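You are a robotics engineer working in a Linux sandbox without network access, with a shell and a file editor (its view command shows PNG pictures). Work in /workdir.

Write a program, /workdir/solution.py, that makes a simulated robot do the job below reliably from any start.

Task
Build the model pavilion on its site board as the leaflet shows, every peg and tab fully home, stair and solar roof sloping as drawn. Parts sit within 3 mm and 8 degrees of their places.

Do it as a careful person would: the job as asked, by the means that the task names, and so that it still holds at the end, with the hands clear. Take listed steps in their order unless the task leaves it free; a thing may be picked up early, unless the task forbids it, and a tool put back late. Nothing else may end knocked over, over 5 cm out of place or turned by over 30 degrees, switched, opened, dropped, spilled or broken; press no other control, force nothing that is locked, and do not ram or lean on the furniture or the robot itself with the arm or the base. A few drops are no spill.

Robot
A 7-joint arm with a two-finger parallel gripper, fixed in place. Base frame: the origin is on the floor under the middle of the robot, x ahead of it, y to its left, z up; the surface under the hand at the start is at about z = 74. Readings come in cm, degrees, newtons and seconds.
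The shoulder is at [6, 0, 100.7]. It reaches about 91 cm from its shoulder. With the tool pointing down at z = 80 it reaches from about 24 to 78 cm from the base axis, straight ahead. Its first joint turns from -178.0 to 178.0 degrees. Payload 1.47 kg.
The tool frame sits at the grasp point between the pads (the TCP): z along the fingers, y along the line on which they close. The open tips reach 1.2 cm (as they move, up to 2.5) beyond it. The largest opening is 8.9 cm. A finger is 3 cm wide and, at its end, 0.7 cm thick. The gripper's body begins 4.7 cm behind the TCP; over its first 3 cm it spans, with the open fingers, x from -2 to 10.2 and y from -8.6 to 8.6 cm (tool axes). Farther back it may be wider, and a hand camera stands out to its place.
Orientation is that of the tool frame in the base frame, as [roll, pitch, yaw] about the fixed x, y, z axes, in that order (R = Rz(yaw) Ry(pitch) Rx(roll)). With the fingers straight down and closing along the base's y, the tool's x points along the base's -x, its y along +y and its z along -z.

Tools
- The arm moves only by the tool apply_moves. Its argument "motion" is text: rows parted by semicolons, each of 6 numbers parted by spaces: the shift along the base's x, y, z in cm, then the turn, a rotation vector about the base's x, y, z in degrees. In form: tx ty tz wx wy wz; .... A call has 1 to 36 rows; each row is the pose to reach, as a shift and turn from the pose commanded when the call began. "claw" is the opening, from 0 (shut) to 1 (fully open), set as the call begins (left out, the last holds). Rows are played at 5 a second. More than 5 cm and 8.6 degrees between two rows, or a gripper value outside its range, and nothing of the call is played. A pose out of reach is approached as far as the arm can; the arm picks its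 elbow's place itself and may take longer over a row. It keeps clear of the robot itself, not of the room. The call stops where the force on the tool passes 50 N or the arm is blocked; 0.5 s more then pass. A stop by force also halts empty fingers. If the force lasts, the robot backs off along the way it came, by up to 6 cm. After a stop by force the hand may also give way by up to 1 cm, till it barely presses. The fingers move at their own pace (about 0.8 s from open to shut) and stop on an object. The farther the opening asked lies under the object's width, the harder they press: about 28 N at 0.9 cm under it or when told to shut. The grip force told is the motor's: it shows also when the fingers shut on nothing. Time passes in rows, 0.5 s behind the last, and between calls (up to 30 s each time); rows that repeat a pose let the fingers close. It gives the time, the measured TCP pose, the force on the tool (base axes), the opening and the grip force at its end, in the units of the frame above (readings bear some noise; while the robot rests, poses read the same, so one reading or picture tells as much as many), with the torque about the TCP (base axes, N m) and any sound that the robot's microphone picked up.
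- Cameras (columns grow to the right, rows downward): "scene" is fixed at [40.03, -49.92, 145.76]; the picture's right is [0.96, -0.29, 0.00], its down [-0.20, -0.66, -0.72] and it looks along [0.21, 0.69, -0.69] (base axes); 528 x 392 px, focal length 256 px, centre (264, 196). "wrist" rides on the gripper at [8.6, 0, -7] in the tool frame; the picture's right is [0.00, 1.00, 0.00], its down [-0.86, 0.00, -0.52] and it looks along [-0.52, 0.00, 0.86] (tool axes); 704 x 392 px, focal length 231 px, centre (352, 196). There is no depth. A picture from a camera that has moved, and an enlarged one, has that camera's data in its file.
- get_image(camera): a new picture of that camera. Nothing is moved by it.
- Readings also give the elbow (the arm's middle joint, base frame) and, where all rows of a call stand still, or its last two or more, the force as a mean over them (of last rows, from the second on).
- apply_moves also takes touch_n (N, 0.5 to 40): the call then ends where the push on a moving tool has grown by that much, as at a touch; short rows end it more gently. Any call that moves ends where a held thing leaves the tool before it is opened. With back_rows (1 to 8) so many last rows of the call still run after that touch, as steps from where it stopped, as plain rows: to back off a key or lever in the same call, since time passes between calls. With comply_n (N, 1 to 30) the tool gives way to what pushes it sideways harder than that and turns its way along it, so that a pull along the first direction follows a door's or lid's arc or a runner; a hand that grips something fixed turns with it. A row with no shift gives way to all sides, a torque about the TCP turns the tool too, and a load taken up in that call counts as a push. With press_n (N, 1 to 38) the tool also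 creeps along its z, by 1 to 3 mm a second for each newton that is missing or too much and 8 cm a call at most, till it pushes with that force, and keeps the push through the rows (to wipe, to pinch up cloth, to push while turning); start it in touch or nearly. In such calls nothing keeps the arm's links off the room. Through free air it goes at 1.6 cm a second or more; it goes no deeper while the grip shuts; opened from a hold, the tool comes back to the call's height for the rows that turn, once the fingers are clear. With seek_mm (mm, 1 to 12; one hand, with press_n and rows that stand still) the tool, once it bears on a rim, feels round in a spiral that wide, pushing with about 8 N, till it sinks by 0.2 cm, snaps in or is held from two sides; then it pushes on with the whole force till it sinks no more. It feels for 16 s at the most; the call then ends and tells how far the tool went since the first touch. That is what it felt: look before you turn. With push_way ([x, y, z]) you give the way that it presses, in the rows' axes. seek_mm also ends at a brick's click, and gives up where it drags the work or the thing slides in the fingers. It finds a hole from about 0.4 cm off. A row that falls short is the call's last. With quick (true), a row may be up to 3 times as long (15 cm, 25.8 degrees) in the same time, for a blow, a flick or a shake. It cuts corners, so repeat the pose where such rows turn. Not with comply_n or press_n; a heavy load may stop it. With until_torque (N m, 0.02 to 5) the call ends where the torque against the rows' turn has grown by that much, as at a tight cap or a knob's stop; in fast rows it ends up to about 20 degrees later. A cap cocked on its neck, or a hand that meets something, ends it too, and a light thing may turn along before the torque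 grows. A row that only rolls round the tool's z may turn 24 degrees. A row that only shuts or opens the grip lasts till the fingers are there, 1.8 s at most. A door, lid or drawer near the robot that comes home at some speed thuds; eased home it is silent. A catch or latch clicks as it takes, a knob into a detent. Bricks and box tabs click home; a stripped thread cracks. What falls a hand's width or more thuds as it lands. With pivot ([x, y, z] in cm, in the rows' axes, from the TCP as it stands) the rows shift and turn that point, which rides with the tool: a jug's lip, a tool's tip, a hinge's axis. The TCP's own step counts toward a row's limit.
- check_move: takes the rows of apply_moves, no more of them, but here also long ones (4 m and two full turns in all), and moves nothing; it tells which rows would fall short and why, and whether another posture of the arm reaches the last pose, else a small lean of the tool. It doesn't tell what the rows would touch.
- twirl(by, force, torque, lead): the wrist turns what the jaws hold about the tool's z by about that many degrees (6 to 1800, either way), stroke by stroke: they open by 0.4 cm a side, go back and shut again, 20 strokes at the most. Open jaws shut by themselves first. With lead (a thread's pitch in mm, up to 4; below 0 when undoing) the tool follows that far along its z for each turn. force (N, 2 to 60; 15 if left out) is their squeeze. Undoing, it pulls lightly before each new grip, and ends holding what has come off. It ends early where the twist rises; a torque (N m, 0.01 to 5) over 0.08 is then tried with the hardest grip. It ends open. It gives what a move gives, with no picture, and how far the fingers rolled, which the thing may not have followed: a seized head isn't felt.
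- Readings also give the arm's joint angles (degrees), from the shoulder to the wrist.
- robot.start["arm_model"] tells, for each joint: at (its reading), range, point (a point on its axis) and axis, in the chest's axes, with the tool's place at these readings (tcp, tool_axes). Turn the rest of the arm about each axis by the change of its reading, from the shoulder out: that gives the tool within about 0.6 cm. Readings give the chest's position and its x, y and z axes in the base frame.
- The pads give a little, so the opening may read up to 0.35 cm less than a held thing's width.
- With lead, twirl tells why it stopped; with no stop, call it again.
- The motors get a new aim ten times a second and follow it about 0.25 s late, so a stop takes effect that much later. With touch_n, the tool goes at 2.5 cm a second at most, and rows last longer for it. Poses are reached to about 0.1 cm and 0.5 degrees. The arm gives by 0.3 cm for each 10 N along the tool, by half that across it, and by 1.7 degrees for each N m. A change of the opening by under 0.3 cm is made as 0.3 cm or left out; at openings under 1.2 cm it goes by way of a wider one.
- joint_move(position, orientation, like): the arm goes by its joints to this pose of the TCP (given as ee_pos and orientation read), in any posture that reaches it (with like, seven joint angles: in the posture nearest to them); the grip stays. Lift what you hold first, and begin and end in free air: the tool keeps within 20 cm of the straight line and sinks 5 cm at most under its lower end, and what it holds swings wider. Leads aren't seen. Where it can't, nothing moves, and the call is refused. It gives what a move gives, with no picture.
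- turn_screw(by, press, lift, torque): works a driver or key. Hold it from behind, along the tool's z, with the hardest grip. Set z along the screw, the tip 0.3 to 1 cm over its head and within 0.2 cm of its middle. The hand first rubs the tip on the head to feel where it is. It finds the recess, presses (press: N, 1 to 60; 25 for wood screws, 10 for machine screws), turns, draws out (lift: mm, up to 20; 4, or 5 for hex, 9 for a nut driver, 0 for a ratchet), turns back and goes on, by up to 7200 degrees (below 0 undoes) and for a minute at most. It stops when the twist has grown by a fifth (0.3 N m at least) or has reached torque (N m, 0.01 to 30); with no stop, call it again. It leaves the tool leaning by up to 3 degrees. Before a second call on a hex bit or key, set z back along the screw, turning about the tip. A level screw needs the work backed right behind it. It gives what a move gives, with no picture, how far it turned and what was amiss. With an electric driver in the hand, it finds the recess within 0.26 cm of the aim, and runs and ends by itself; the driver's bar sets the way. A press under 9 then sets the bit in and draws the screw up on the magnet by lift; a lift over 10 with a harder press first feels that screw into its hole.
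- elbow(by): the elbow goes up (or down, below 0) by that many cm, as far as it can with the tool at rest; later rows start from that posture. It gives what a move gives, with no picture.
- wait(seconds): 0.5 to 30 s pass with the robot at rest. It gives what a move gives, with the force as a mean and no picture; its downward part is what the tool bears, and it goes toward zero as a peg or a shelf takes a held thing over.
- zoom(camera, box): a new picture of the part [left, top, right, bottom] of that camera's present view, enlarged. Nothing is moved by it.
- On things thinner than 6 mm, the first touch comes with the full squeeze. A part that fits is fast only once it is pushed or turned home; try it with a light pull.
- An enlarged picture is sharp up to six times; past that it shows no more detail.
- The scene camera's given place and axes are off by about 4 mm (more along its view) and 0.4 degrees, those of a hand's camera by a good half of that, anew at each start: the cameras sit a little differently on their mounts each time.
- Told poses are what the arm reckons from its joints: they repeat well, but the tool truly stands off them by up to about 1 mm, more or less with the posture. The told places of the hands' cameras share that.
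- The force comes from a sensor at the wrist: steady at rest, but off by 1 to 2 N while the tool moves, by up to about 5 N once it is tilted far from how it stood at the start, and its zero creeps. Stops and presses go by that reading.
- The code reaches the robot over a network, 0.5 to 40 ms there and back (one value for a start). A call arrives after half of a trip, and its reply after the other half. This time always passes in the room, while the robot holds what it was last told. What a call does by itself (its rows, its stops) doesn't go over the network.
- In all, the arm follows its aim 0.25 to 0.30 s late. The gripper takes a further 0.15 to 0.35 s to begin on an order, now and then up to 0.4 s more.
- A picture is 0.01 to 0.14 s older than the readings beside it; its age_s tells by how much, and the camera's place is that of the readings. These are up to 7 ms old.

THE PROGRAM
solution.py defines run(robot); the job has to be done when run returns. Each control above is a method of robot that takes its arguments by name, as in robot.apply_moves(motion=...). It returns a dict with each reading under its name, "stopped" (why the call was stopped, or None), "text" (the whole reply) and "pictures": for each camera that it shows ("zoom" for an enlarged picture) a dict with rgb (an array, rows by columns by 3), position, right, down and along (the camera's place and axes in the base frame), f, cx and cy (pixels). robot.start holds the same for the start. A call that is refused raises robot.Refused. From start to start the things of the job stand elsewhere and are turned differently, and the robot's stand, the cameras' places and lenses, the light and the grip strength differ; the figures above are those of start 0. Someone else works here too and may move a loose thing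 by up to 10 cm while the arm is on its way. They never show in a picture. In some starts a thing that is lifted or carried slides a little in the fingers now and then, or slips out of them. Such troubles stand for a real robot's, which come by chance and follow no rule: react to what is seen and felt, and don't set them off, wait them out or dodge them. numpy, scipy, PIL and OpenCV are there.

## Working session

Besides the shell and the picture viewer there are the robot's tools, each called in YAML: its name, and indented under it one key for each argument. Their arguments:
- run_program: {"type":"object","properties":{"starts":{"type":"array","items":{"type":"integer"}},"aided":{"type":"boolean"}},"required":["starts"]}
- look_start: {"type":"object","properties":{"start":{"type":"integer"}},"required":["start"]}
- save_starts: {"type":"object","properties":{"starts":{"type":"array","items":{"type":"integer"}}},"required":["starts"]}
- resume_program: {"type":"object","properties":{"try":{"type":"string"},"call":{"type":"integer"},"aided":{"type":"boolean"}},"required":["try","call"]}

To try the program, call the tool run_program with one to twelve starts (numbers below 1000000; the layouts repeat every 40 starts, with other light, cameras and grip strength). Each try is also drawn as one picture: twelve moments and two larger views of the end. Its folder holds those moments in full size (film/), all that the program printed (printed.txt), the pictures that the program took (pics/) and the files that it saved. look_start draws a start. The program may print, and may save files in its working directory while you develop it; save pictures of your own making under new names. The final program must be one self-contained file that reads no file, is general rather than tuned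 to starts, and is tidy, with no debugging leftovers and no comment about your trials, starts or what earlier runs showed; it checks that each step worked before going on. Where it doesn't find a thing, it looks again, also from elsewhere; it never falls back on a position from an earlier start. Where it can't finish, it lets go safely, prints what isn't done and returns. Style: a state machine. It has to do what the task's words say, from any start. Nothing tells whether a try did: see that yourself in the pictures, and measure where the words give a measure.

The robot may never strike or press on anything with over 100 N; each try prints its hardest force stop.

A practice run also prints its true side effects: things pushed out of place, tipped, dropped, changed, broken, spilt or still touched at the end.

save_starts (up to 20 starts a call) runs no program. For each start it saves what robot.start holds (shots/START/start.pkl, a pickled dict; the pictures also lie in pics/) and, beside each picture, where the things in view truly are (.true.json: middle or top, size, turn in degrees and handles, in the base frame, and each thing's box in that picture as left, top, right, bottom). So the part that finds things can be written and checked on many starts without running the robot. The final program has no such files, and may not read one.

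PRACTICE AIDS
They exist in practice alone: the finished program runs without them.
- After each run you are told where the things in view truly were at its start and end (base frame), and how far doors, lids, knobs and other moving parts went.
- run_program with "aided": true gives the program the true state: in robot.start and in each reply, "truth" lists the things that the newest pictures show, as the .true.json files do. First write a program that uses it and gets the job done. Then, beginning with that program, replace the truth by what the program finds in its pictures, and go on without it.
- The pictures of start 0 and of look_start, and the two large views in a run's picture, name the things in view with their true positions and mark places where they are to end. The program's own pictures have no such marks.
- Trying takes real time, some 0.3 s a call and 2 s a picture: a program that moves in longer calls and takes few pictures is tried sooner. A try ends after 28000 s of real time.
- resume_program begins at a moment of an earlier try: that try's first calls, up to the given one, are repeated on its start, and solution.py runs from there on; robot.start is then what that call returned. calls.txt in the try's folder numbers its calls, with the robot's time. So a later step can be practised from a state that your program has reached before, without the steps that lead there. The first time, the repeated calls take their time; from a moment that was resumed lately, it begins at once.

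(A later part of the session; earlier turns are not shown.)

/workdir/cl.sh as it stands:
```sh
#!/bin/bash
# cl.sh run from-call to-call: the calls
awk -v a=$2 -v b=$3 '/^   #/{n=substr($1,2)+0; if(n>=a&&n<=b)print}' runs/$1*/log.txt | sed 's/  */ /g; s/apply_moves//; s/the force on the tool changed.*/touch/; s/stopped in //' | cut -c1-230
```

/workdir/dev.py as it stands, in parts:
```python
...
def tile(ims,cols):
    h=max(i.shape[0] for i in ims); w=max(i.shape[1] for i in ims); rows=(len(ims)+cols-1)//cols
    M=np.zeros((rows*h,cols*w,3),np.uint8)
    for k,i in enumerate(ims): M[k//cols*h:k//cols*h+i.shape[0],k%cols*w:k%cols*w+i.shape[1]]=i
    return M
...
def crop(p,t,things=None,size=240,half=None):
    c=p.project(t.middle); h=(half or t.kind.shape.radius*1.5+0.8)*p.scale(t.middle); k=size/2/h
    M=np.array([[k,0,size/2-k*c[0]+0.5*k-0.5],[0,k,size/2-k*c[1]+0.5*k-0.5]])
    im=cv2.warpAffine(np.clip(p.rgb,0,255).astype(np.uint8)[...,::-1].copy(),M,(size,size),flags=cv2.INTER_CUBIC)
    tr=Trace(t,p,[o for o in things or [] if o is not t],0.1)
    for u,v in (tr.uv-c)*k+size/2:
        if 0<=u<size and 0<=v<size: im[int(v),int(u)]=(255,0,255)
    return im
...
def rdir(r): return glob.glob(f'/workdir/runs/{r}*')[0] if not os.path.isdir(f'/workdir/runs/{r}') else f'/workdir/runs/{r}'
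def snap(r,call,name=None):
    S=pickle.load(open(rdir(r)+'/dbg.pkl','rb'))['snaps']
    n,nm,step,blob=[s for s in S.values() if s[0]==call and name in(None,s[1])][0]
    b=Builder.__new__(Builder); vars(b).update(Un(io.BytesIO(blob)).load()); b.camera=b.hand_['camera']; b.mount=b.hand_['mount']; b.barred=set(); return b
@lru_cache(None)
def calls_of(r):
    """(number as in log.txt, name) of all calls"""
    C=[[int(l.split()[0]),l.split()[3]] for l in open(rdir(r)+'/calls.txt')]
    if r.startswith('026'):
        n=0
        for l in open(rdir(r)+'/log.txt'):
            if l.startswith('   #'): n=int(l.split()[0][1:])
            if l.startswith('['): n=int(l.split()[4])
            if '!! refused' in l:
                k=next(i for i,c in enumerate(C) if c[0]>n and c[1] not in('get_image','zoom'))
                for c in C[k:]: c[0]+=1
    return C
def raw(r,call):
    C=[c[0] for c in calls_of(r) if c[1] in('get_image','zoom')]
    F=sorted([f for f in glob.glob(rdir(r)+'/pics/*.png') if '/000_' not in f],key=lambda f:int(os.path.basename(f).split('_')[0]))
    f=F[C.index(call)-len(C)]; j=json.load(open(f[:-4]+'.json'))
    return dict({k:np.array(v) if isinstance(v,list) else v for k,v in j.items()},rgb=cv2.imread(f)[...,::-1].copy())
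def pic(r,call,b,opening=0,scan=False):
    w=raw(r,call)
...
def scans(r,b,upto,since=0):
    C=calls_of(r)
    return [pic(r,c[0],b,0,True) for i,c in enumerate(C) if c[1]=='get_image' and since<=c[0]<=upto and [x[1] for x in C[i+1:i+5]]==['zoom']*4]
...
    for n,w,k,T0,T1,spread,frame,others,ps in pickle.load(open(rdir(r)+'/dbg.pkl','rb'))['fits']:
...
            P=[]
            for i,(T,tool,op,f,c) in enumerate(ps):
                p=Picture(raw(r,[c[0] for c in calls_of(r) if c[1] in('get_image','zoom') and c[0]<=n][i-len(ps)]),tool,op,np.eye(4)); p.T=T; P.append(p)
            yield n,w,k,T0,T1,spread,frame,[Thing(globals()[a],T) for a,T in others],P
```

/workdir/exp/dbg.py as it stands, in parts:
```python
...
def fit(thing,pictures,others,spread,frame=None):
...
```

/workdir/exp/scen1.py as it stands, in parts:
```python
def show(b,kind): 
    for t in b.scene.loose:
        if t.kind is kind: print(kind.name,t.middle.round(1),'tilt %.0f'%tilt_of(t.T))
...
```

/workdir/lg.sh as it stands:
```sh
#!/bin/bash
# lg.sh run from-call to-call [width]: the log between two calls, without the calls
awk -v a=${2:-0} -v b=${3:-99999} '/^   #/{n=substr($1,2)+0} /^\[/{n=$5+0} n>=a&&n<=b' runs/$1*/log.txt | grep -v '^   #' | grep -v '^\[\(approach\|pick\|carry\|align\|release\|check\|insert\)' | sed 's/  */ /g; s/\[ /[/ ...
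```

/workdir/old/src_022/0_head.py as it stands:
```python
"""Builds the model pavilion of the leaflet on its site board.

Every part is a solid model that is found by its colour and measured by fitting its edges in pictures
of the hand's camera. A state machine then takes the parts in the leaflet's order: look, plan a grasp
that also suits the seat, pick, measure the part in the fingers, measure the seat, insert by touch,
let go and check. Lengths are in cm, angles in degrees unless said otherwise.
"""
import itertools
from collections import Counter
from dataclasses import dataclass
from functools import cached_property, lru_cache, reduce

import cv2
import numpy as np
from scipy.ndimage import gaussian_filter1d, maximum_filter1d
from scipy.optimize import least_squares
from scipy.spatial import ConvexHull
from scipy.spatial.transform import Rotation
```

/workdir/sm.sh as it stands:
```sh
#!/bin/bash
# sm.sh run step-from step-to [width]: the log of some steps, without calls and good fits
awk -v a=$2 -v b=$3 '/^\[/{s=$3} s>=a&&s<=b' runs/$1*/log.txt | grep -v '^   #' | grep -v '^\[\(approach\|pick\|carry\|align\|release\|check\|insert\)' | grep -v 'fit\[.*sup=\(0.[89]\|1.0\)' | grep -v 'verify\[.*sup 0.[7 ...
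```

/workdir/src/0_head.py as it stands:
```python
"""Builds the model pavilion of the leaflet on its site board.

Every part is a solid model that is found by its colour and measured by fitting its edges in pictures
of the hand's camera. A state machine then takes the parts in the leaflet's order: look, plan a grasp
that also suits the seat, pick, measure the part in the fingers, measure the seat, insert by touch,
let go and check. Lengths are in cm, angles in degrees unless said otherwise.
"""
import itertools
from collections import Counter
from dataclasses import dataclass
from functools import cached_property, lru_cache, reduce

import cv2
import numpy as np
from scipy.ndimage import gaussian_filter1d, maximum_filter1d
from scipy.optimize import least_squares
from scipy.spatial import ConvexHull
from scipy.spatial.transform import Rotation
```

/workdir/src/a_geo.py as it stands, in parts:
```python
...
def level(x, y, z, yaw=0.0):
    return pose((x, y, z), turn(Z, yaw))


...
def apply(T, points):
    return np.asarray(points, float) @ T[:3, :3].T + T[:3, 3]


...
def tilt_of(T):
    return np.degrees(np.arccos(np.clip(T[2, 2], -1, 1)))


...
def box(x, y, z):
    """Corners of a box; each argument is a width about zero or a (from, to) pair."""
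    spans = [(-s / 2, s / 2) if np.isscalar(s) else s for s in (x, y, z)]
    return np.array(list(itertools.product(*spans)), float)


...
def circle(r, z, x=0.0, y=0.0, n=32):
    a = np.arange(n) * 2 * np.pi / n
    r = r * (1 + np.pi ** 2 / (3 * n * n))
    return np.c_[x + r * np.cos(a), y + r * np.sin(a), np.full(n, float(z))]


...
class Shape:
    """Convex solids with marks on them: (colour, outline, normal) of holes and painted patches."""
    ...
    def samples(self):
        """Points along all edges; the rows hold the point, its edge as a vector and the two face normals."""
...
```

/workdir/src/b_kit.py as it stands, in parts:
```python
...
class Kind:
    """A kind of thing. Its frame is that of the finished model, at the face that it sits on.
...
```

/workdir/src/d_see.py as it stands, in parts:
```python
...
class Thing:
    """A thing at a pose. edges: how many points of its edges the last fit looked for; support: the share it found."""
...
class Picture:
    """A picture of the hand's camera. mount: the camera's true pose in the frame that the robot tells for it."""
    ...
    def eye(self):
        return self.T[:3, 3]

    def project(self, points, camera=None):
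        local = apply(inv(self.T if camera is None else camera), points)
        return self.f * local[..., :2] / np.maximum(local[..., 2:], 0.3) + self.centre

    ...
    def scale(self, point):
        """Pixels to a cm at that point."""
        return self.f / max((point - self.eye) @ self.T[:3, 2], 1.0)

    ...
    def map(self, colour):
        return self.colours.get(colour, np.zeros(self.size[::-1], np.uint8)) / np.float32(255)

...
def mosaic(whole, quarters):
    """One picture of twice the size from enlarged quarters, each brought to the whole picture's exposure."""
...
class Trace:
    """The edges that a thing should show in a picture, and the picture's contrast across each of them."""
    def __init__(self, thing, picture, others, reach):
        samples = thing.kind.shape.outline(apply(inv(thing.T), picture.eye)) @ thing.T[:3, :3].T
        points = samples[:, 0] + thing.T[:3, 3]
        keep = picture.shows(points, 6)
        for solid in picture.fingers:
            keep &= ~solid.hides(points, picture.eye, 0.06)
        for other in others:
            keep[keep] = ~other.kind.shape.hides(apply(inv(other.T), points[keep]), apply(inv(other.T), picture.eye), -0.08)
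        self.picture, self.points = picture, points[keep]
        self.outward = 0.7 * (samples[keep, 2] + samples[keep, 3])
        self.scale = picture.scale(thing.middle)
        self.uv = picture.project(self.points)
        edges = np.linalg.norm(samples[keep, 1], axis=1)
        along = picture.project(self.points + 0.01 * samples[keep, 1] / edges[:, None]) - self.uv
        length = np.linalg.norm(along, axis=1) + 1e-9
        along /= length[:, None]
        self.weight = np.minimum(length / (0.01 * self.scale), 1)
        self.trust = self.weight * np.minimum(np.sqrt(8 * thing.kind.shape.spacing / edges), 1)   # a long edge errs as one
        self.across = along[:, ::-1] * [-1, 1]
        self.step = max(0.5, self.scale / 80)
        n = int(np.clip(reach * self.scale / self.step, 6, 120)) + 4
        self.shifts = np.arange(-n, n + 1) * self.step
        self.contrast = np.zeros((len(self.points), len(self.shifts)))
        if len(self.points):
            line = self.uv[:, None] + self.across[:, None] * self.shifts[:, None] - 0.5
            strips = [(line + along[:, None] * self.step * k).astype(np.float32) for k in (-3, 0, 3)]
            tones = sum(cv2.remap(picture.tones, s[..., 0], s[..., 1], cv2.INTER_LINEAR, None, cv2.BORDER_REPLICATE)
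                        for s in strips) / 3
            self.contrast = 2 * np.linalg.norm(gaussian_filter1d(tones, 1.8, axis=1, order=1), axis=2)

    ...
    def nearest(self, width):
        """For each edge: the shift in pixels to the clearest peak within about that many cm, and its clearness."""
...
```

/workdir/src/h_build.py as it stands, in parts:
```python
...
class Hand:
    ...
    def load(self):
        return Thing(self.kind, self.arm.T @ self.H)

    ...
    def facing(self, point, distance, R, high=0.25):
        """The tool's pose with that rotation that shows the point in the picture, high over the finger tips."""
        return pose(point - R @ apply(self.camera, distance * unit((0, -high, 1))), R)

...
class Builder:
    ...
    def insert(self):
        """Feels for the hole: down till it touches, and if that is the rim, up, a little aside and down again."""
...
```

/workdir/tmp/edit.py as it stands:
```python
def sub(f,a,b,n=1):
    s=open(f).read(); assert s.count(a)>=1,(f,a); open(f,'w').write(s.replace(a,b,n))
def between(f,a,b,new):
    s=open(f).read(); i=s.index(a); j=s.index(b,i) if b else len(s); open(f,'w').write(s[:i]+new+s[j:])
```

View /workdir/tmp/a.png

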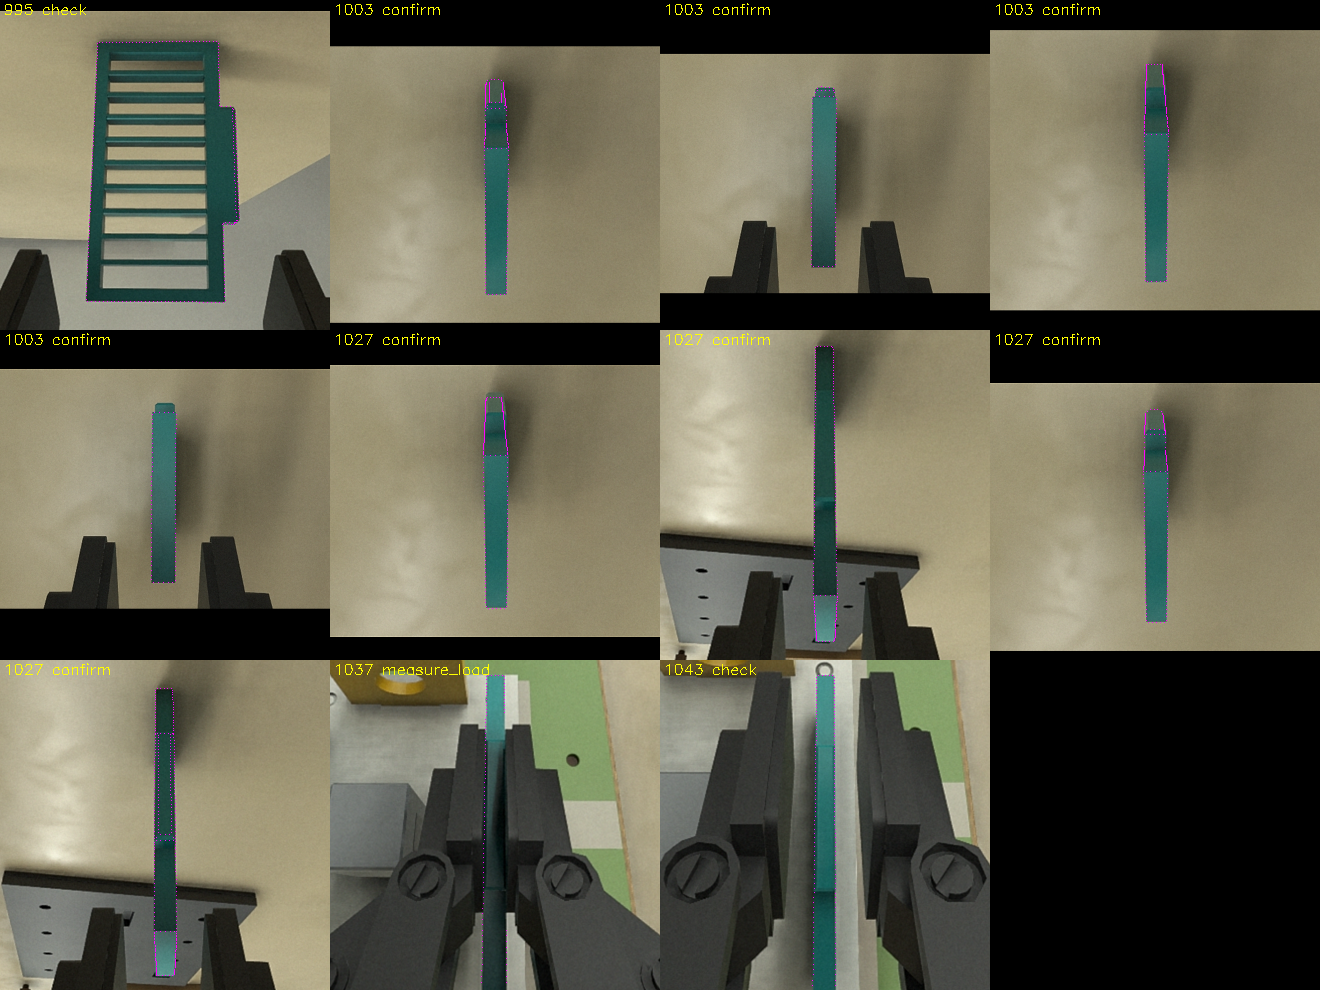

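```bash
cd /workdir && grep -n '^\[' runs/026_start12/log.txt | tail -42 | cut -c1-70 | tr '\n' ';'; echo; grep '!!' runs/026_start12/log.txt | tail -42 | cut -c1-130
```

```text
2078:[release] step 12 call 1991 t=2917 real=4726;2081:[check] step 12 call 1993 t=2920 real=4728;2083:[choose] step 12 call 1995 t=2920 real=4729;2085:[approach] step 12 call 1995 t=2920 real=4729;2090:[pick] step 12 call 1999 t=2922 real=4731;2096:[carry] step 12 call 2004 t=2930 real=4736;2099:[align] step 12 call 2006 t=2939 real=4742;2102:[insert] step 12 call 2008 t=2939 real=4744;2120:[align] step 12 call 2024 t=2967 real=4815;2126:[insert] step 12 call 2029 t=2969 real=4820;2168:[align] step 12 call 2069 t=3032 real=4961;2171:[insert] step 12 call 2071 t=3032 real=4962;2249:[set_aside] step 12 call 2147 t=3150 real=5239;2250:[carry] step 12 call 2147 t=3150 real=5239;2253:[align] step 12 call 2149 t=3158 real=5247;2255:[lay_down] step 12 call 2151 t=3158 real=5248;2258:[release] step 12 call 2153 t=3163 real=5251;2261:[check] step 12 call 2155 t=3166 real=5253;2263:[choose] step 12 call 2157 t=3166 real=5254;2265:[approach] step 12 call 2157 t=3166 real=5254;2270:[pick] step 12 call 2161 t=3168 real=5257;2276:[carry] step 12 call 2166 t=3176 real=5261;2279:[align] step 12 call 2168 t=3186 real=5268;2282:[insert] step 12 call 2170 t=3186 real=5269;2300:[align] step 12 call 2186 t=3212 real=5338;2306:[insert] step 12 call 2191 t=3214 real=5342;2348:[align] step 12 call 2231 t=3276 real=5502;2351:[insert] step 12 call 2233 t=3276 real=5503;2429:[set_aside] step 12 call 2309 t=3395 real=5814;2430:[let_down] step 12 call 2309 t=3395 real=5814;2432:[recover] step 12 call 2310 t=3397 real=5819;2435:[search] step 12 call 2312 t=3400 real=5824;2823:[choose] step 12 call 2489 t=3780 real=6675;2825:[approach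] step 0 call 2489 t=3780 real=6682;2833:[search] step 0 call 2497 t=3816 real=6701;3227:[choose] step 0 call 2674 t=4196 real=7572;3228:[search] step 0 call 2674 t=4196 real=7572;3597:[choose] step 0 call 2830 t=4559 real=8367;3599:[approach] step 0 call 2830 t=4559 real=8393;3605:[search] step 0 call 2834 t=4595 real=8409;3963:[choose] step 0 call 3011 t=4976 real=9220;3964:[finish] step 0 call 3011 t=4976 real=9220;
  !! refused joint_move it found no way there; nothing moved
  !! gone[track] #2899 site board [48.08 -3.63 74.97]
  !! gone[review] #2899 roof [36.05 20.24 74.2 ]
  !! gone[find_parts] #2899 lift core [49.28 -0.97 77.78]
  !! gone[update] #2899 roof [36.05 20.24 74.2 ]
  !! gone[review] #2927 orange wall [44.93  0.04 78.33]
  !! gone[review] #2927 column [50.36  1.5  76.28]
  !! gone[review] #2927 column [48.26  3.65 76.18]
  !! gone[review] #2927 column [54.29 -6.12 77.84]
  !! gone[review] #2927 column [42.9   3.23 77.24]
  !! gone[find_parts] #2927 lift core [49.27 -0.86 77.76]
  !! gone[update] #2927 orange wall [44.93  0.04 78.33]
  !! gone[update] #2927 column [50.36  1.5  76.28]
  !! gone[update] #2927 column [54.29 -6.12 77.84]
  !! gone[update] #2927 column [42.9   3.23 77.24]
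  !! gone[review] #2941 roof [35.97 21.11 74.24]
  !! gone[review] #2941 window screen [47.64  2.21 79.01]
  !! gone[review] #2941 column [48.26  3.65 76.18]
  !! gone[find_parts] #2941 lift core [49.2  -0.88 77.72]
  !! gone[update] #2941 roof [35.97 21.11 74.24]
  !! gone[update] #2941 window screen [47.64  2.21 79.01]
  !! gone[update] #2941 column [48.26  3.65 76.18]
  !! gone[review] #2955 column [25.85 -9.81 75.27]
  !! gone[review] #2955 column [24.96 -3.7  74.47]
  !! gone[find_parts] #2955 lift core [49.28 -0.84 77.72]
  !! gone[update] #2955 column [25.85 -9.81 75.27]
  !! gone[update] #2955 column [24.96 -3.7  74.47]
  !! gone[review] #2969 round tree [30.6   5.74 76.7 ]
  !! gone[review] #2969 roof [53.78 -2.63 76.05]
  !! gone[find_parts] #2969 lift core [49.25 -0.84 77.71]
  !! gone[update] #2969 round tree [30.6   5.74 76.7 ]
  !! gone[update] #2969 roof [53.78 -2.63 76.05]
  !! gone[review] #2983 window screen [49.69  1.02 78.17]
  !! gone[review] #2983 column [ 25.65 -15.25  74.93]
  !! gone[find_parts] #2983 lift core [49.24 -0.84 77.76]
  !! gone[update] #2983 window screen [49.69  1.02 78.17]
  !! gone[update] #2983 column [ 25.65 -15.25  74.93]
  !! gone[track] #2997 site board [48.06 -3.5  74.97]
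  !! gone[review] #2997 window screen [48.15 -3.94 77.66]
  !! gone[find_parts] #2997 lift core [49.25 -0.84 77.78]
  !! gone[update] #2997 window screen [48.15 -3.94 77.66]
  !! gone[review] #3011 roof [39.07 17.85 74.31]
```

```bash
cd /workdir && ./sm.sh 026_start12 8 8 190 | grep -v confirm | head -40
```

```text
 !! made drop [43.43, -18.74, 86.18]
[recover] step 8 call 725 t=1018 real=1226
[search] step 8 call 727 t=1027 real=1228
 verify[review] #748 yellow end wall sup 0.72 off [0.88 22.38]
 find yellow end wall: 1.21 [36.22 -29.53 77.63] yaw 86 tilt 90 sup 0.84 9.3s
[choose] step 8 call 748 t=1040 real=1254
 grasp yellow end wall G [0. 2.5 0.01] z [0. -0. 1.] w 0.6 costs 2.13 2.14 0.00 play 1.3 1.3 lean 22>0 seat
[back_off] step 8 call 758 t=1065 real=1270
[choose] step 8 call 759 t=1067 real=1271
 grasp yellow end wall G [0. 2.5 4.39] z [0. 0. -1.] w 0.6 costs 2.13 2.24 0.00 play 1.3 1.3 lean 22>0 seat
[back_off] step 8 call 769 t=1078 real=1282
[choose] step 8 call 770 t=1080 real=1283
 grasp yellow end wall G [0. -2.5 4.39] z [0. 0. -1.] w 0.6 costs 2.13 2.14 0.00 play 1.3 1.3 lean 22>0 seat
[back_off] step 8 call 780 t=1091 real=1293
[choose] step 8 call 781 t=1093 real=1294
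 grasp yellow end wall G [0. -2.5 0.01] z [0. 0. 1.] w 0.6 costs 2.13 2.08 0.00 play 1.3 1.3 lean 21>0 seat
[back_off] step 8 call 791 t=1105 real=1304
[choose] step 8 call 792 t=1107 real=1305
 grasp yellow end wall G [0. -2.5 5.49] z [0. 0. -1.] w 0.6 costs 2.31 2.03 0.00 play 1.3 1.3 lean 21>0 seat
 fit[measure_load] #809 yellow end wall: d=[-0.01 -0.03 -0.01] r=[-0.16 -0.38 -0.14] sup=0.75 n=184 at [48.17 5.47 82.28] tilt 0.2
 == seated yellow end wall [0.08 -0. 0.03] [-0.12 0.2 -0.11] in tool [0.08 0.01 -0.02] calls 2 -> release
[choose] step 8 call 815 t=1139 real=1343
 grasp yellow end wall G [0. -2.44 -0.24] z [0. 0.71 0.71] w 0.6 costs 1.81 6.32 2.23 play 1.3 1.3 lean 53>45 seat
```

```bash
cd /workdir && ./cl.sh 026_start12 749 803 | cut -c1-175 | sed -n '4,10p;28,40p'; sed -n 2429,2475p runs/026_start12/log.txt | grep -v 'find \|fit\[at\|fit\[conf' | cut -c1-170 | head -40
```

```text
 #754  n=2 last=[-0.01 -0.00 -0.64 0.07 0.05 -0.03] {} -> p=[41.41, -31.63, 85.87] o=[-158.3, 0.0, -2.7] F=[0.4, 0.0, 0.2] w=1.88 g=0.1 el=126.4 q=[-39, 20, -10, 109, 20, 69, 
 #757  n=2 last=[-0.10 -0.05 -1.63 0.56 0.13 -0.17] {} -> p=[41.29, -31.63, 84.1] o=[-157.6, 0.0, -3.2] F=[0.2, 0.1, 0.0] w=1.88 g=0.0 el=125.92 q=[-40, 22, -10, 109, 21, 67, 
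 #758  n=10 last=[-0.00 -0.01 -4.98 -0.04 0.01 0.06] {'touch_n': 4} -> p=[41.25, -31.69, 82.54] o=[-157.8, 0.0, -3.1] F=[0.3, -0.2, 1.1] w=1.88 g=0.0 el=125.49 q=[-40, 24, -10
 #759  n=8 last=[0.00 0.00 6.50 0.00 0.00 0.00] {} -> p=[41.28, -31.7, 89.09] o=[-157.7, 0.0, -3.2] F=[0.2, 0.1, 0.1] w=1.88 g=0.1 el=126.99 q=[-40, 18, -11, 106, 19, 74, -55]
 #760  n=6 last=[-5.43 1.15 -0.59 -22.19 1.17 0.21] {'claw': 0.21396396396396394} -> p=[35.89, -30.5, 88.42] o=[-179.9, 0.0, -2.7] F=[0.1, 0.1, 0.2] w=1.88 g=0.0 el=130.1 q=[-
 #761  n=2 last=[-0.01 -0.01 -0.15 -0.02 0.00 -0.04] {} -> p=[35.88, -30.53, 88.31] o=[-179.9, 0.1, -2.7] F=[0.2, 0.2, 0.3] w=1.88 g=0.1 el=130.11 q=[-34, -1, -12, 133, 0, 48,
 #764  n=5 last=[5.45 -1.14 -1.96 22.15 -1.09 -0.04] {'claw': 0.21396396396396394} -> p=[41.31, -31.61, 86.34] o=[-157.8, 0.3, -3.0] F=[0.3, 0.1, 0.1] w=1.88 g=0.1 el=126.41 q
 #792  n=8 last=[0.00 0.00 6.50 0.00 0.00 0.00] {} -> p=[41.27, -31.57, 89.01] o=[-158.8, 0.0, -3.0] F=[0.3, 0.5, 0.1] w=1.88 g=0.1 el=127.19 q=[-37, 17, -13, 107, 19, 73, -55
 #793  n=5 last=[-5.41 1.08 -0.54 -21.17 1.10 0.06] {'claw': 0.21396396396396394} -> p=[35.89, -30.45, 88.48] o=[179.9, 0.1, -2.9] F=[0.2, 0.5, -0.2] w=1.88 g=0.1 el=130.1 q=[
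 #794  n=2 last=[-0.01 -0.01 -0.16 0.02 -0.02 -0.01] {} -> p=[35.89, -30.47, 88.27] o=[179.9, 0.2, -2.9] F=[0.5, 0.2, 0.3] w=1.88 g=0.0 el=130.1 q=[-32, -2, -14, 134, -1, 48, 
 #797  n=5 last=[5.43 -1.50 -1.19 21.06 -1.01 -0.01] {'claw': 0.21396396396396394} -> p=[41.33, -31.98, 87.2] o=[-159.1, 0.0, -2.8] F=[0.4, 0.2, 0.0] w=1.88 g=0.1 el=126.69 q=
 #798  n=2 last=[-0.01 -0.00 -0.39 0.03 0.02 -0.02] {} -> p=[41.27, -31.97, 86.76] o=[-159.2, 0.0, -2.8] F=[0.2, 0.4, 0.1] w=1.88 g=0.1 el=126.61 q=[-37, 19, -13, 108, 20, 70,
 #801  n=2 last=[-0.01 0.02 -1.50 -0.15 -0.06 -0.03] {} -> p=[41.26, -31.95, 85.23] o=[-159.2, 0.0, -2.8] F=[0.3, 0.2, 0.0] w=1.88 g=0.0 el=126.3 q=[-37, 21, -13, 109, 20, 68,
 #802  n=10 last=[0.00 -0.00 -4.99 0.01 0.00 -0.03] {'touch_n': 4} -> p=[41.24, -31.96, 80.24] o=[-159.2, -0.1, -2.8] F=[0.3, 0.4, 0.0] w=1.88 g=0.1 el=124.89 q=[-37, 26, -12,
 #803  n=1 last=[0.01 -0.00 0.00 0.01 0.02 -0.03] {} -> p=[41.23, -31.97, 80.26] o=[-159.2, -0.1, -2.8] F=[0.3, 0.3, 0.0] w=1.88 g=0.0 el=124.9 q=[-37, 26, -12, 111, 22, 61, -
[set_aside] step 12 call 2309 t=3395 real=5814
[let_down] step 12 call 2309 t=3395 real=5814
   #2310 apply_moves n=32 last=[0.00 0.00 -15.93 0.00 0.00 0.00] {'touch_n': 3} -> p=[48.89, 0.96, 88.8] o=[-178.7, -3.0, 7.3] F=[1.3, 1.3, 0.9] w=4.6 g=27.6 el=130.31 q=
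[recover] step 12 call 2310 t=3397 real=5819
   #2311 apply_moves n=1 last=[0.00 0.00 0.00 0.00 0.00 0.00] {'claw': 0.608108108108108} -> p=[48.89, 0.96, 88.8] o=[-178.7, -3.0, 7.3] F=[1.2, 1.1, 1.4] w=5.4 g=0.0 el=
   #2312 apply_moves n=6 last=[0.00 0.00 5.00 0.00 0.00 0.00] {} -> p=[48.9, 0.95, 93.77] o=[-178.7, -3.0, 7.3] F=[1.4, 1.4, 1.4] w=5.4 g=0.0 el=130.41 q=[-1, -8, 1, 131,
[search] step 12 call 2312 t=3400 real=5824
   #2313 apply_moves n=6 last=[-8.09 -1.67 -0.78 -0.10 -22.06 -8.73] {'claw': 0.0} -> p=[40.81, -0.72, 92.96] o=[-180.0, -25.2, -1.0] F=[1.0, 0.8, 1.4] w=0.0 g=22.7 el=12
   #2314 apply_moves n=2 last=[-0.00 0.00 -0.18 0.00 0.04 -0.04] {} -> p=[40.81, -0.7, 92.86] o=[179.9, -25.1, -0.9] F=[1.0, 1.1, 1.6] w=0.0 g=23.0 el=126.68 q=[-3, -39, 
   #2320 apply_moves n=12 last=[8.71 -1.08 2.06 19.50 26.62 -68.25] {'claw': 0.0} -> p=[49.53, -1.78, 94.88] o=[-179.8, 6.0, -71.4] F=[1.2, 1.1, 1.5] w=0.0 g=22.3 el=130.
   #2321 apply_moves n=2 last=[-0.00 -0.00 0.00 -0.01 0.04 0.04] {} -> p=[49.5, -1.79, 94.9] o=[-179.7, 6.0, -71.3] F=[1.0, 1.0, 1.6] w=0.0 g=22.8 el=130.29 q=[-16, -4, 1
   #2327 apply_moves n=23 last=[-0.01 1.74 -0.00 -0.08 0.00 140.02] {'claw': 0.0} -> p=[49.51, -0.01, 94.85] o=[180.0, 5.9, 68.8] F=[1.5, 1.1, 1.3] w=0.0 g=22.7 el=130.3 
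   #2328 apply_moves n=2 last=[-0.00 -0.01 0.01 -0.02 0.01 -0.00] {} -> p=[49.47, -0.02, 94.84] o=[179.9, 5.8, 68.6] F=[1.3, 1.1, 1.5] w=0.0 g=23.4 el=130.3 q=[-8, -4, 10
  !! gone[track] #2333 site board [48.07 -3.55 74.97]
  !! gone[review] #2333 window screen [45.29 -1.37 82.75]
  !! gone[review] #2333 window screen [53.23 -0.41 82.75]
  !! gone[review] #2333 yellow end wall [50.03 -7.24 83.07]
  !! gone[review] #2333 yellow end wall [48.5   5.46 83.07]
  !! gone[review] #2333 upper floor [49.26 -0.89 82.76]
  !! gone[review] #2333 column [46.06 -7.72 78.07]
  !! gone[review] #2333 column [44.52  4.99 78.07]
  !! gone[review] #2333 column [54.   -6.77 78.07]
  !! gone[review] #2333 column [52.47  5.94 78.07]
  !! gone[review] #2333 orange wall [45.07  0.42 77.78]
  !! gone[review] #2333 orange wall [53.45 -2.2  77.78]
  !! gone[review] #2333 lift core [49.26 -0.89 77.78]
  !! gone[find_parts] #2333 lift core [49.26 -0.89 77.78]
  !! gone[update] #2333 window screen [45.29 -1.37 82.75]
  !! gone[update] #2333 window screen [53.23 -0.41 82.75]
  !! gone[update] #2333 yellow end wall [50.03 -7.24 83.07]
  !! gone[update] #2333 yellow end wall [48.5   5.46 83.07]
  !! gone[update] #2333 upper floor [49.26 -0.89 82.76]
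  !! gone[update] #2333 column [46.06 -7.72 78.07]
```

```bash
cd /workdir && cat tmp/w1.py; ls tmp/*.py | tr '\n' ' '; cat tmp/w2.py 2>/dev/null
```

```text
from dev import *
ims=[]
for r in sys.argv[1:]:
    S=pickle.load(open(rdir(r)+'/dbg.pkl','rb'))['snaps']; c=[s[0] for s in S.values() if s[1]=='take_stock'][0]
    b=snap(r,c,'take_stock'); P=scans(r,b,c); L=b.scene.leaflet
    if L is None: print(r,'none'); continue
    t0=time.time(); F=fit(L,P,[],np.array([1,1,0.05,0.2,0.2,2.5]),L.T); F=fit(F,P,[],np.array([.3,.3,0.05,0.2,0.2,.6]),F.T)
    d=inv(L.T)@F.T; print(r,len(P),d[:3,3],'%.1f'%yaw_of(d),'sup %.2f n %.0f'%(F.support,F.edges),'%.0fs'%(time.time()-t0))
    p=max(P,key=lambda p:p.shows(apply(L.T,box(42,(0,1),(0,8)))).sum()+p.scale(L.T[:3,3])/100)
    im=p.rgb[...,::-1].copy()
    for t,col in ((L,(255,0,0)),(F,(255,0,255))):
        for u,v in Trace(t,p,[],0).uv: cv2.circle(im,(int(u),int(v)),2,col,-1)
    ims.append(cv2.resize(im,None,fx=.55,fy=.55,interpolation=cv2.INTER_AREA))
cv2.imwrite('tmp/a.png',tile(ims[:4],2))
tmp/c2.py tmp/d_see_before.py tmp/edit.py tmp/t1.py tmp/t2.py tmp/t3.py tmp/t4.py tmp/t5.py tmp/t6.py tmp/t7.py tmp/t8.py tmp/t9.py tmp/u1.py tmp/u2.py tmp/u3.py tmp/u4.py tmp/u5.py tmp/u6.py tmp/u7.py tmp/u8.py tmp/v1.py tmp/v2.py tmp/v3.py tmp/v4.py tmp/v5.py tmp/v6.py tmp/v7.py tmp/v8.py tmp/v9.py tmp/w1.py 
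```

```bash
cd /workdir && cat > tmp/w2.py <<'E'
from dev import *
D=[]
for r in sys.argv[1:]:
    S=pickle.load(open(rdir(r)+'/dbg.pkl','rb'))['snaps']; c=[s[0] for s in S.values() if s[1]=='take_stock'][0]
    b=snap(r,c,'take_stock'); P=scans(r,b,c); L=b.scene.leaflet
    F=fit(L,P,[],np.array([1,1,0.05,0.2,0.2,2.5]),L.T); D.append((P,F))
for w in (40.6,41.0,41.4):
    row=[]
    for lean in (25,26.5,28,29.5,31):
        y,z=29.7*np.sin(np.radians(lean)),29.7*np.cos(np.radians(lean))
        K=Kind('l',Shape([('paper',np.vstack([box(w,(0,18),(0,.05)),box(w,(y,y+.1),(z-.1,z))]))],spacing=1.0),'paper')
        row.append(np.mean([fit(Thing(K,F.T),P,[],np.array([.5,.5,0.05,0.2,0.2,1]),F.T).support for P,F in D]))
    print(w,np.array(row))
E
time python3 tmp/w2.py 026_start10 026_start11
```

```text
40.6 [0.545 0.561 0.551 0.593 0.574]
41.0 [0.53  0.555 0.582 0.589 0.542]
41.4 [0.525 0.496 0.508 0.605 0.545]
real	0m9.673s
user	0m8.984s
sys	0m0.675s
```

```bash
cd /workdir && cat > tmp/w3.py <<'E'
from dev import *
r=sys.argv[1]; w,lean,h=map(float,sys.argv[2:5])
S=pickle.load(open(rdir(r)+'/dbg.pkl','rb'))['snaps']; c=[s[0] for s in S.values() if s[1]=='take_stock'][0]
b=snap(r,c,'take_stock'); P=scans(r,b,c); L=b.scene.leaflet
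y,z=h*np.sin(np.radians(lean)),h*np.cos(np.radians(lean))
K=Kind('l',Shape([('paper',np.vstack([box(w,(0,18),(0,.05)),box(w,(y,y+.1),(z-.1,z))]))],spacing=1.0),'paper')
F=fit(Thing(K,L.T),P,[],np.array([1,1,0.05,0.2,0.2,2.5]),L.T);F=fit(F,P,[],np.array([.3,.3,0.05,0.2,0.2,.5]),F.T); print(F.support)
P.sort(key=lambda p:-len(Trace(F,p,[],0).uv)); ims=[]
for p in P[:4]:
    im=p.rgb[...,::-1].copy()
    for u,v in Trace(F,p,[],0).uv: cv2.circle(im,(int(u),int(v)),2,(255,0,255),-1)
    ims.append(cv2.resize(im,None,fx=.6,fy=.6,interpolation=cv2.INTER_AREA))
cv2.imwrite('tmp/a.png',tile(ims,2))
E
python3 tmp/w3.py 026_start10 41 29 29.7
```

```text
0.6012093909876259
```

View /workdir/tmp/a.png

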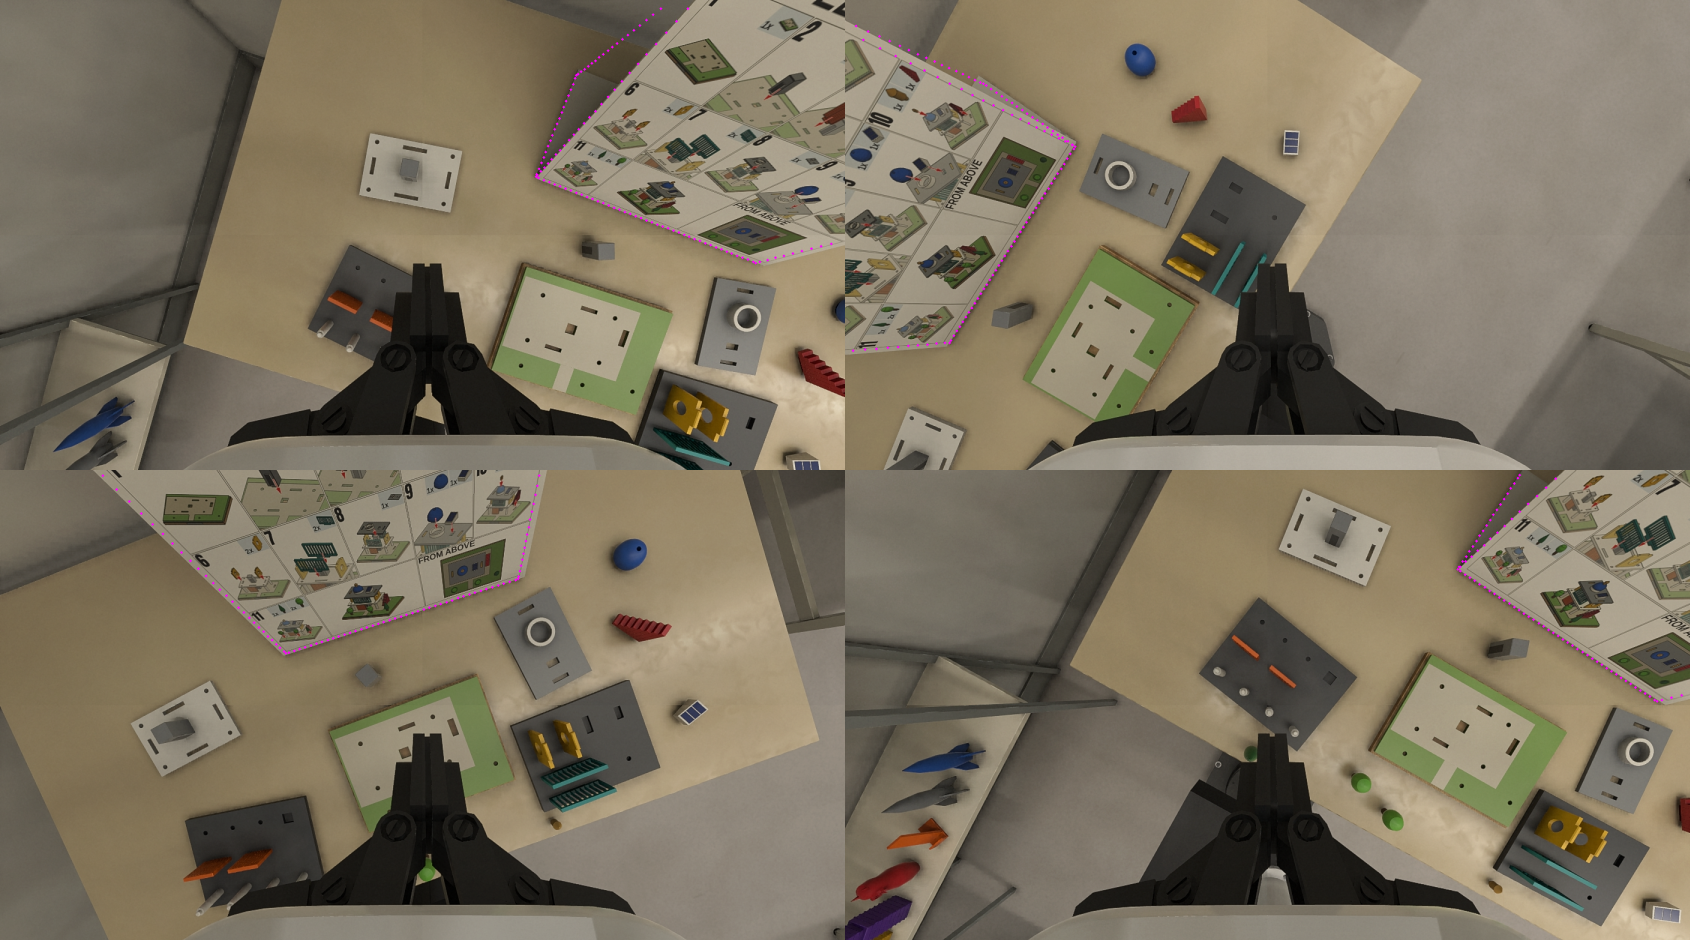

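```bash
cd /workdir && cat > tmp/w4.py <<'E'
from dev import *
from scipy.optimize import minimize
for r in sys.argv[1:]:
    S=pickle.load(open(rdir(r)+'/dbg.pkl','rb'))['snaps']; c=[s[0] for s in S.values() if s[1]=='take_stock'][0]
    b=snap(r,c,'take_stock'); P=scans(r,b,c); L=b.scene.leaflet
    M=[cv2.GaussianBlur((p.map('paper')-p.map('table'))*p.unhidden,(0,0),2) for p in P]
    def sc(x):
        T=L.T@level(x[0],x[1],0,x[2]); w=x[3]/2; s,c=np.sin(np.radians(x[4])),np.cos(np.radians(x[4])); e=0.25
        tot=0
        for sign in (1,-1):
            u=np.linspace(0.5,22,30)
            pts=np.vstack([np.c_[np.linspace(-19,19,40),np.full(40,sign*e*s),np.full(40,sign*e*c)]]+[np.c_[np.full(30,k*(w-sign*e)),u*s,u*c] for k in (1,-1)])
            for p,m in zip(P,M):
                uv=(p.project(apply(T,pts))-0.5).astype(np.float32)[None]
                tot+=sign*cv2.remap(m,uv[...,0],uv[...,1],cv2.INTER_LINEAR).sum()
        return -tot
    rng=np.random.default_rng(0); x=np.array([0,0,0,42,25.]); sd=np.array([.8,.8,1.5,.6,3])
    for it in range(14):
        X_=x+rng.normal(size=(150,5))*sd; v=[sc(a) for a in X_]; B=X_[np.argsort(v)[:15]]; x=B.mean(0); sd=B.std(0)*1.1+0.005
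    print(r,x,sc(x))
E
time python3 tmp/w4.py 026_start10 026_start11 026_start12 026_start14
```

```text
026_start10 [-0.264  0.625 -0.139 42.162 26.22 ] -720.6644
026_start11 [-0.772  0.14   0.787 42.144 28.519] -925.83856
026_start12 [-0.595  0.073 -0.38  42.202 29.187] -965.3423
026_start14 [-0.498  0.881 -0.702 42.119 25.48 ] -523.68054
real	0m25.116s
user	0m23.665s
sys	0m1.147s
```

```bash
cd /workdir && cp -r src old/src_026 && python3 - <<'E'
import sys; sys.path.insert(0,'tmp')
from edit import *
between('dev.py',"def fits(",None,'''@lru_cache(None)
def metas(r):
    C=[c[0] for c in calls_of(r) if c[1] in('get_image','zoom')]
    F=sorted([f for f in glob.glob(rdir(r)+'/pics/*.json') if '/000_' not in f and 'true' not in f],key=lambda f:int(os.path.basename(f).split('_')[0]))
    return [(c,json.load(open(f))) for c,f in zip(C[-len(F):],F[-len(C):])]
@lru_cache(12)
def rawpic(r,c,scan):
    w=raw(r,c); return mosaic(w,[raw(r,c+i) for i in range(1,5)]) if scan else w
def logged(r,n,T,tool,op,f,centre):
    for c,j in metas(r)[::-1]:
        if c<=n and np.linalg.norm(T[:3,3]-j['position'])<0.7 and T[:3,2]@j['along']>0.999 and T[:3,0]@j['right']>0.999:
            for k in (1,2):
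                if abs(k*j['f']-f)<0.01 and abs(k*j['cx']-centre[0])<0.01 and abs(k*j['cy']-centre[1])<0.01:
                    p=Picture(rawpic(r,c,k==2),tool,op,np.eye(4)); p.T=T; return p
def fits(r,kinds=None,who=None,calls=None,most=2):
    for n,w,k,T0,T1,spread,frame,others,ps in pickle.load(open(rdir(r)+'/dbg.pkl','rb'))['fits']:
        if (kinds is None or k in kinds) and (who is None or w in who) and len(ps)<=most and (calls is None or n in calls):
            yield n,w,k,T0,T1,spread,frame,[Thing(globals()[a],T) for a,T in others],[logged(r,n,*p) for p in ps]
''')
sub('src/d_see.py',"""        self.scale = picture.scale(thing.middle)
        self.uv""","""        facing = np.einsum('ni,nki->nk', picture.eye - self.points, samples[keep, 2:])
        self.crease = (facing.min(1) > 0) & (facing[:, 0] != facing[:, 1])
        self.scale = picture.scale(thing.middle)
        self.uv""")
open('src/d_see.py','a').write('''

def evidence(thing, rival, pictures, others):
    """The length of the thing's edges that the rival lacks and the pictures show, less that of those they don't show.

    A crease may well not show, so it counts little against the thing.
    """
    total, spacing = 0.0, thing.kind.shape.spacing
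    for picture in pictures:
        mine, theirs = (Trace(t, picture, others, 0.12) for t in (thing, rival))
        if len(mine.points) and len(theirs.points):
            own = cdist(mine.uv, theirs.uv).min(1) > max(0.12, 0.7 * spacing) * mine.scale + 1
            shift, clearness = mine.nearest(0.04)
            found = np.minimum(2 * clearness, 1) * (np.abs(shift) < 2 * mine.tolerance)
            total += spacing * (own * mine.weight) @ (found - (1 - found) * np.where(mine.crease, 0.2, 1))
    return total
''')
sub('src/0_head.py',"from scipy.spatial import ConvexHull\n","from scipy.spatial import ConvexHull\nfrom scipy.spatial.distance import cdist\n")
E
cat > tmp/x1.py <<'E'
from dev import *
import itertools as it
out=[]
for r in sys.argv[1:]:
    A=pickle.load(open(rdir(r)+'/dbg.pkl','rb'))['fits']
    A=[a for a in A if a[1]=='confirm' and a[2] not in (None,) and (r!='026_start12' or a[0]<1100)]
    for key,g in it.groupby(A,key=lambda a:(a[0],a[2],tuple(np.round(apply(a[3],globals()[a[2]].shape.blocks[0].mean(0)),1)))):
        g=list(g)
        if len(g)<2: continue
        K=globals()[key[1]]; P=[logged(r,key[0],*p) for p in g[0][8]]
        if any(p is None for p in P): continue
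        O=[Thing(globals()[a],T) for a,T in g[0][7] if a]
        a=Thing(K,g[0][4]); d=[evidence(Thing(K,x[4]),a,P,O)-evidence(a,Thing(K,x[4]),P,O) for x in g[1:]]
        out.append((r,key[0],key[1],len(P),P[0].size[0],d,g[0][4],g[1+int(np.argmax(d))][4]))
        if max(d)>-2: print(r,key[0],key[1],len(P),'scan' if P[0].size[0]>1000 else 'look',np.round(d,1),'tilt %.0f'%tilt_of(a.T),flush=True)
print(len(out))
E
time python3 tmp/x1.py 026_start10 026_start11 026_start12 026_start14
```

```text
026_start10 391 COLUMN 3 scan [0.] tilt 0
026_start11 101 CORE 2 look [-9.3  6.2 -3. ] tilt 0
026_start11 109 CORE 2 look [-9.1  6.1 -3.1] tilt 0
026_start11 117 CORE 2 look [-9.1  6.1 -3.1] tilt 0
026_start11 125 CORE 2 look [-9.3  6.2 -3. ] tilt 0
026_start11 133 CORE 2 look [-9.2  6.1 -3. ] tilt 0
026_start11 141 CORE 2 look [-9.3  6.1 -3.2] tilt 0
026_start11 262 WALL 3 scan [-5.2 -0.9  5.5] tilt 34
026_start11 271 WALL 4 look [-2.  -1.3 -2.7] tilt 124
026_start11 280 WALL 4 look [ 2.2 -1.7 -5.1] tilt 57
026_start11 284 WALL 2 look [-0.2  1.8  0.8] tilt 30
026_start11 293 WALL 4 look [-1.4 -2.4 -1.4] tilt 123
026_start11 349 COLUMN 3 scan [0.] tilt 0
026_start11 565 SCREEN 2 look [-0.4] tilt 0
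026_start11 584 SCREEN 2 look [-0.3] tilt 0
026_start12 89 CORE 2 look [-1.4  0.6 -5.8] tilt 3
026_start12 126 CORE 4 look [-13.   25.  -16.2] tilt 93
026_start12 329 WALL 2 scan [-0.7  1.1 -2. ] tilt 93
026_start12 873 SCREEN 2 look [-0.1] tilt 0
026_start12 892 SCREEN 2 look [-0.2] tilt 0
026_start12 1011 SCREEN 4 look [2.5] tilt 90
026_start12 1027 SCREEN 4 look [2.5] tilt 90
026_start12 1079 ROOF 3 scan [111.  -4.] tilt 172
026_start12 1087 ROOF 4 look [154.9  -6.2] tilt 172
026_start14 577 SCREEN 2 look [-1.3] tilt 0
026_start14 613 SCREEN 2 look [-0.4] tilt 0
026_start14 659 SCREEN 2 look [21.1] tilt 90
026_start14 668 SCREEN 2 look [20.1] tilt 90
026_start14 676 SCREEN 2 look [20.3] tilt 90
026_start14 684 SCREEN 2 look [20.3] tilt 90
026_start14 692 SCREEN 2 look [20.6] tilt 90
026_start14 700 SCREEN 2 look [20.] tilt 90
026_start14 704 SCREEN 2 look [-1.5] tilt 91
026_start14 708 SCREEN 2 look [20.] tilt 90
105
real	0m36.273s
user	0m32.628s
sys	0m1.468s
```

```bash
cd /workdir && ./lg.sh 026_start11 80 160 170 | grep -v 'fit\[confirm' | head -40; cat > tmp/u4.py <<'E'
from dev import *
r=sys.argv[1]; calls=[int(a) for a in sys.argv[2:]]
ims=[]
for n,w,k,T0,T1,spread,frame,others,P in fits(r,None,['measure_load','confirm','check'],calls,6):
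    for p in (P[1::2] if P[0].size[0]<1000 else P[:2]):
        im=crop(p,Thing(globals()[k],T1),others,280,globals()[k].shape.radius*1.1); cv2.putText(im,f'{n} {w}',(3,14),0,.5,(0,255,255)); ims.append(im)
cv2.imwrite('tmp/a.png',tile(ims[:24],6))
E
python3 tmp/u4.py 026_start11 101 280 284
```

```text
 mount [0.01 0.09 0.03] [0.15 0.14 -0.36] board [45.18 -5.4 75.78] -91.18612034435994
[take_stock] step 0 call 93 t=58 real=71
 find rack of walls and columns: 1.46 [37.16 18.27 76.97] yaw -90 tilt 0 sup 0.84 7.0s
 find rack of screens and end walls: 1.34 [31.2 -35.42 76.93] yaw -93 tilt 0 sup 0.89 14.3s
 !! gone[find_parts] #93 lift core [45.18 -5.4 77.69]
 fit[at] #93 upper floor: d=[-0. -0. 0.] r=[0. 0. -0.] sup=0.94 n=4075 at [63.01 23.65 73.98] tilt 0.1
 find upper floor: 1.52 [63.01 23.64 76.47] yaw 65 tilt 0 sup 0.94 9.1s
 fit[at] #93 roof: d=[0. -0. -0.] r=[0. -0. -0.] sup=0.97 n=3071 at [58. -47.59 73.93] tilt 0.1
 find roof: 1.71 [58. -47.59 74.83] yaw 6 tilt 0 sup 0.97 11.1s
 fit[at] #93 dome: d=[-0. -0. 0.] r=[-0.03 0.06 0.21] sup=0.95 n=583 at [32.38 -53.66 74.63] tilt 1.6
 find dome: 1.74 [32.4 -53.64 75.53] yaw 1 tilt 2 sup 0.95 3.2s
 fit[at] #93 stair: d=[-0. -0. -0.] r=[-0.01 0.01 -0.01] sup=0.93 n=3018 at [46.78 -32.92 74.5] tilt 0.5
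 find stair: 1.43 [46.78 -32.94 76.72] yaw -101 tilt 0 sup 0.93 10.8s
 fit[at] #93 round tree: d=[-0. -0. -0.] r=[-0.01 -0.01 2.16] sup=0.93 n=1019 at [42.32 25.83 74.99] tilt 0.2
 find round tree: 1.67 [42.32 25.83 77.22] yaw 3 tilt 0 sup 0.93 3.5s
 fit[at] #93 round tree: d=[-0. 0. -0.] r=[-0. 0.01 -0.42] sup=0.92 n=1093 at [25.16 -4.54 74.52] tilt 0.3
 find round tree: 1.75 [25.17 -4.54 76.75] yaw -2 tilt 0 sup 0.92 13.4s
 fit[at] #93 pointed tree: d=[0. 0. 0.] r=[0.01 -0.01 -0.14] sup=0.92 n=1106 at [51.18 18.41 74.54] tilt 0.2
 find pointed tree: 1.62 [51.19 18.41 77.47] yaw -2 tilt 0 sup 0.92 3.1s
 fit[at] #93 solar roof: d=[-0. -0. -0.] r=[-0. 0.02 -0.02] sup=0.90 n=2509 at [54.02 -31.71 74.47] tilt 0.6
 find solar roof: 1.21 [54.02 -31.72 75.05] yaw 6 tilt 1 sup 0.90 14.4s
 fit[at] #93 lift core: d=[-0. 0. 0.] r=[0. 0. 0.] sup=0.83 n=3735 at [57.24 -7.58 74.51] tilt 0.1
 find lift core: 1.53 [57.25 -7.59 76.43] yaw 50 tilt 0 sup 0.83 35.0s
 fit[at] #93 lantern: d=[0. -0. -0.] r=[0.01 -0.02 -0.7] sup=0.89 n=721 at [24.82 -19.05 74.5] tilt 0.9
 find lantern: 1.52 [24.81 -19.05 75.18] yaw -0 tilt 1 sup 0.89 1.6s
[choose] step 0 call 93 t=58 real=216
 grasp lift core G [0. 0. 4.3] z [0. 0. -1.] w 2.6 costs 0.51 0.04 0.00 play 1.3 1.3 lean 0>0 seat
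[choose] step 0 call 97 t=95 real=235
 grasp lift core G [0. 0. 4.3] z [0. 0. -1.] w 2.6 costs 0.51 0.12 0.00 play 1.3 1.3 lean 0>0 seat
[choose] step 0 call 101 t=101 real=239
 grasp lift core G [0. 0. 4.3] z [0. 0. -1.] w 2.6 costs 0.51 0.04 0.00 play 1.3 1.3 lean 0>0 seat
[choose] step 0 call 105 t=107 real=244
 grasp lift core G [0. 0. 4.3] z [0. 0. -1.] w 2.6 costs 0.51 0.12 0.00 play 1.3 1.3 lean 0>0 seat
[choose] step 0 call 109 t=113 real=248
 grasp lift core G [0. 0. 4.3] z [0. 0. -1.] w 2.6 costs 0.51 0.04 0.00 play 1.3 1.3 lean 0>0 seat
[choose] step 0 call 113 t=119 real=254
 grasp lift core G [0. 0. 4.3] z [0. 0. -1.] w 2.6 costs 0.51 0.12 0.00 play 1.3 1.3 lean 0>0 seat
[choose] step 0 call 117 t=125 real=260
 grasp lift core G [0. 0. 4.3] z [0. 0. -1.] w 2.6 costs 0.51 0.04 0.00 play 1.3 1.3 lean 0>0 seat
[choose] step 0 call 121 t=132 real=265
```

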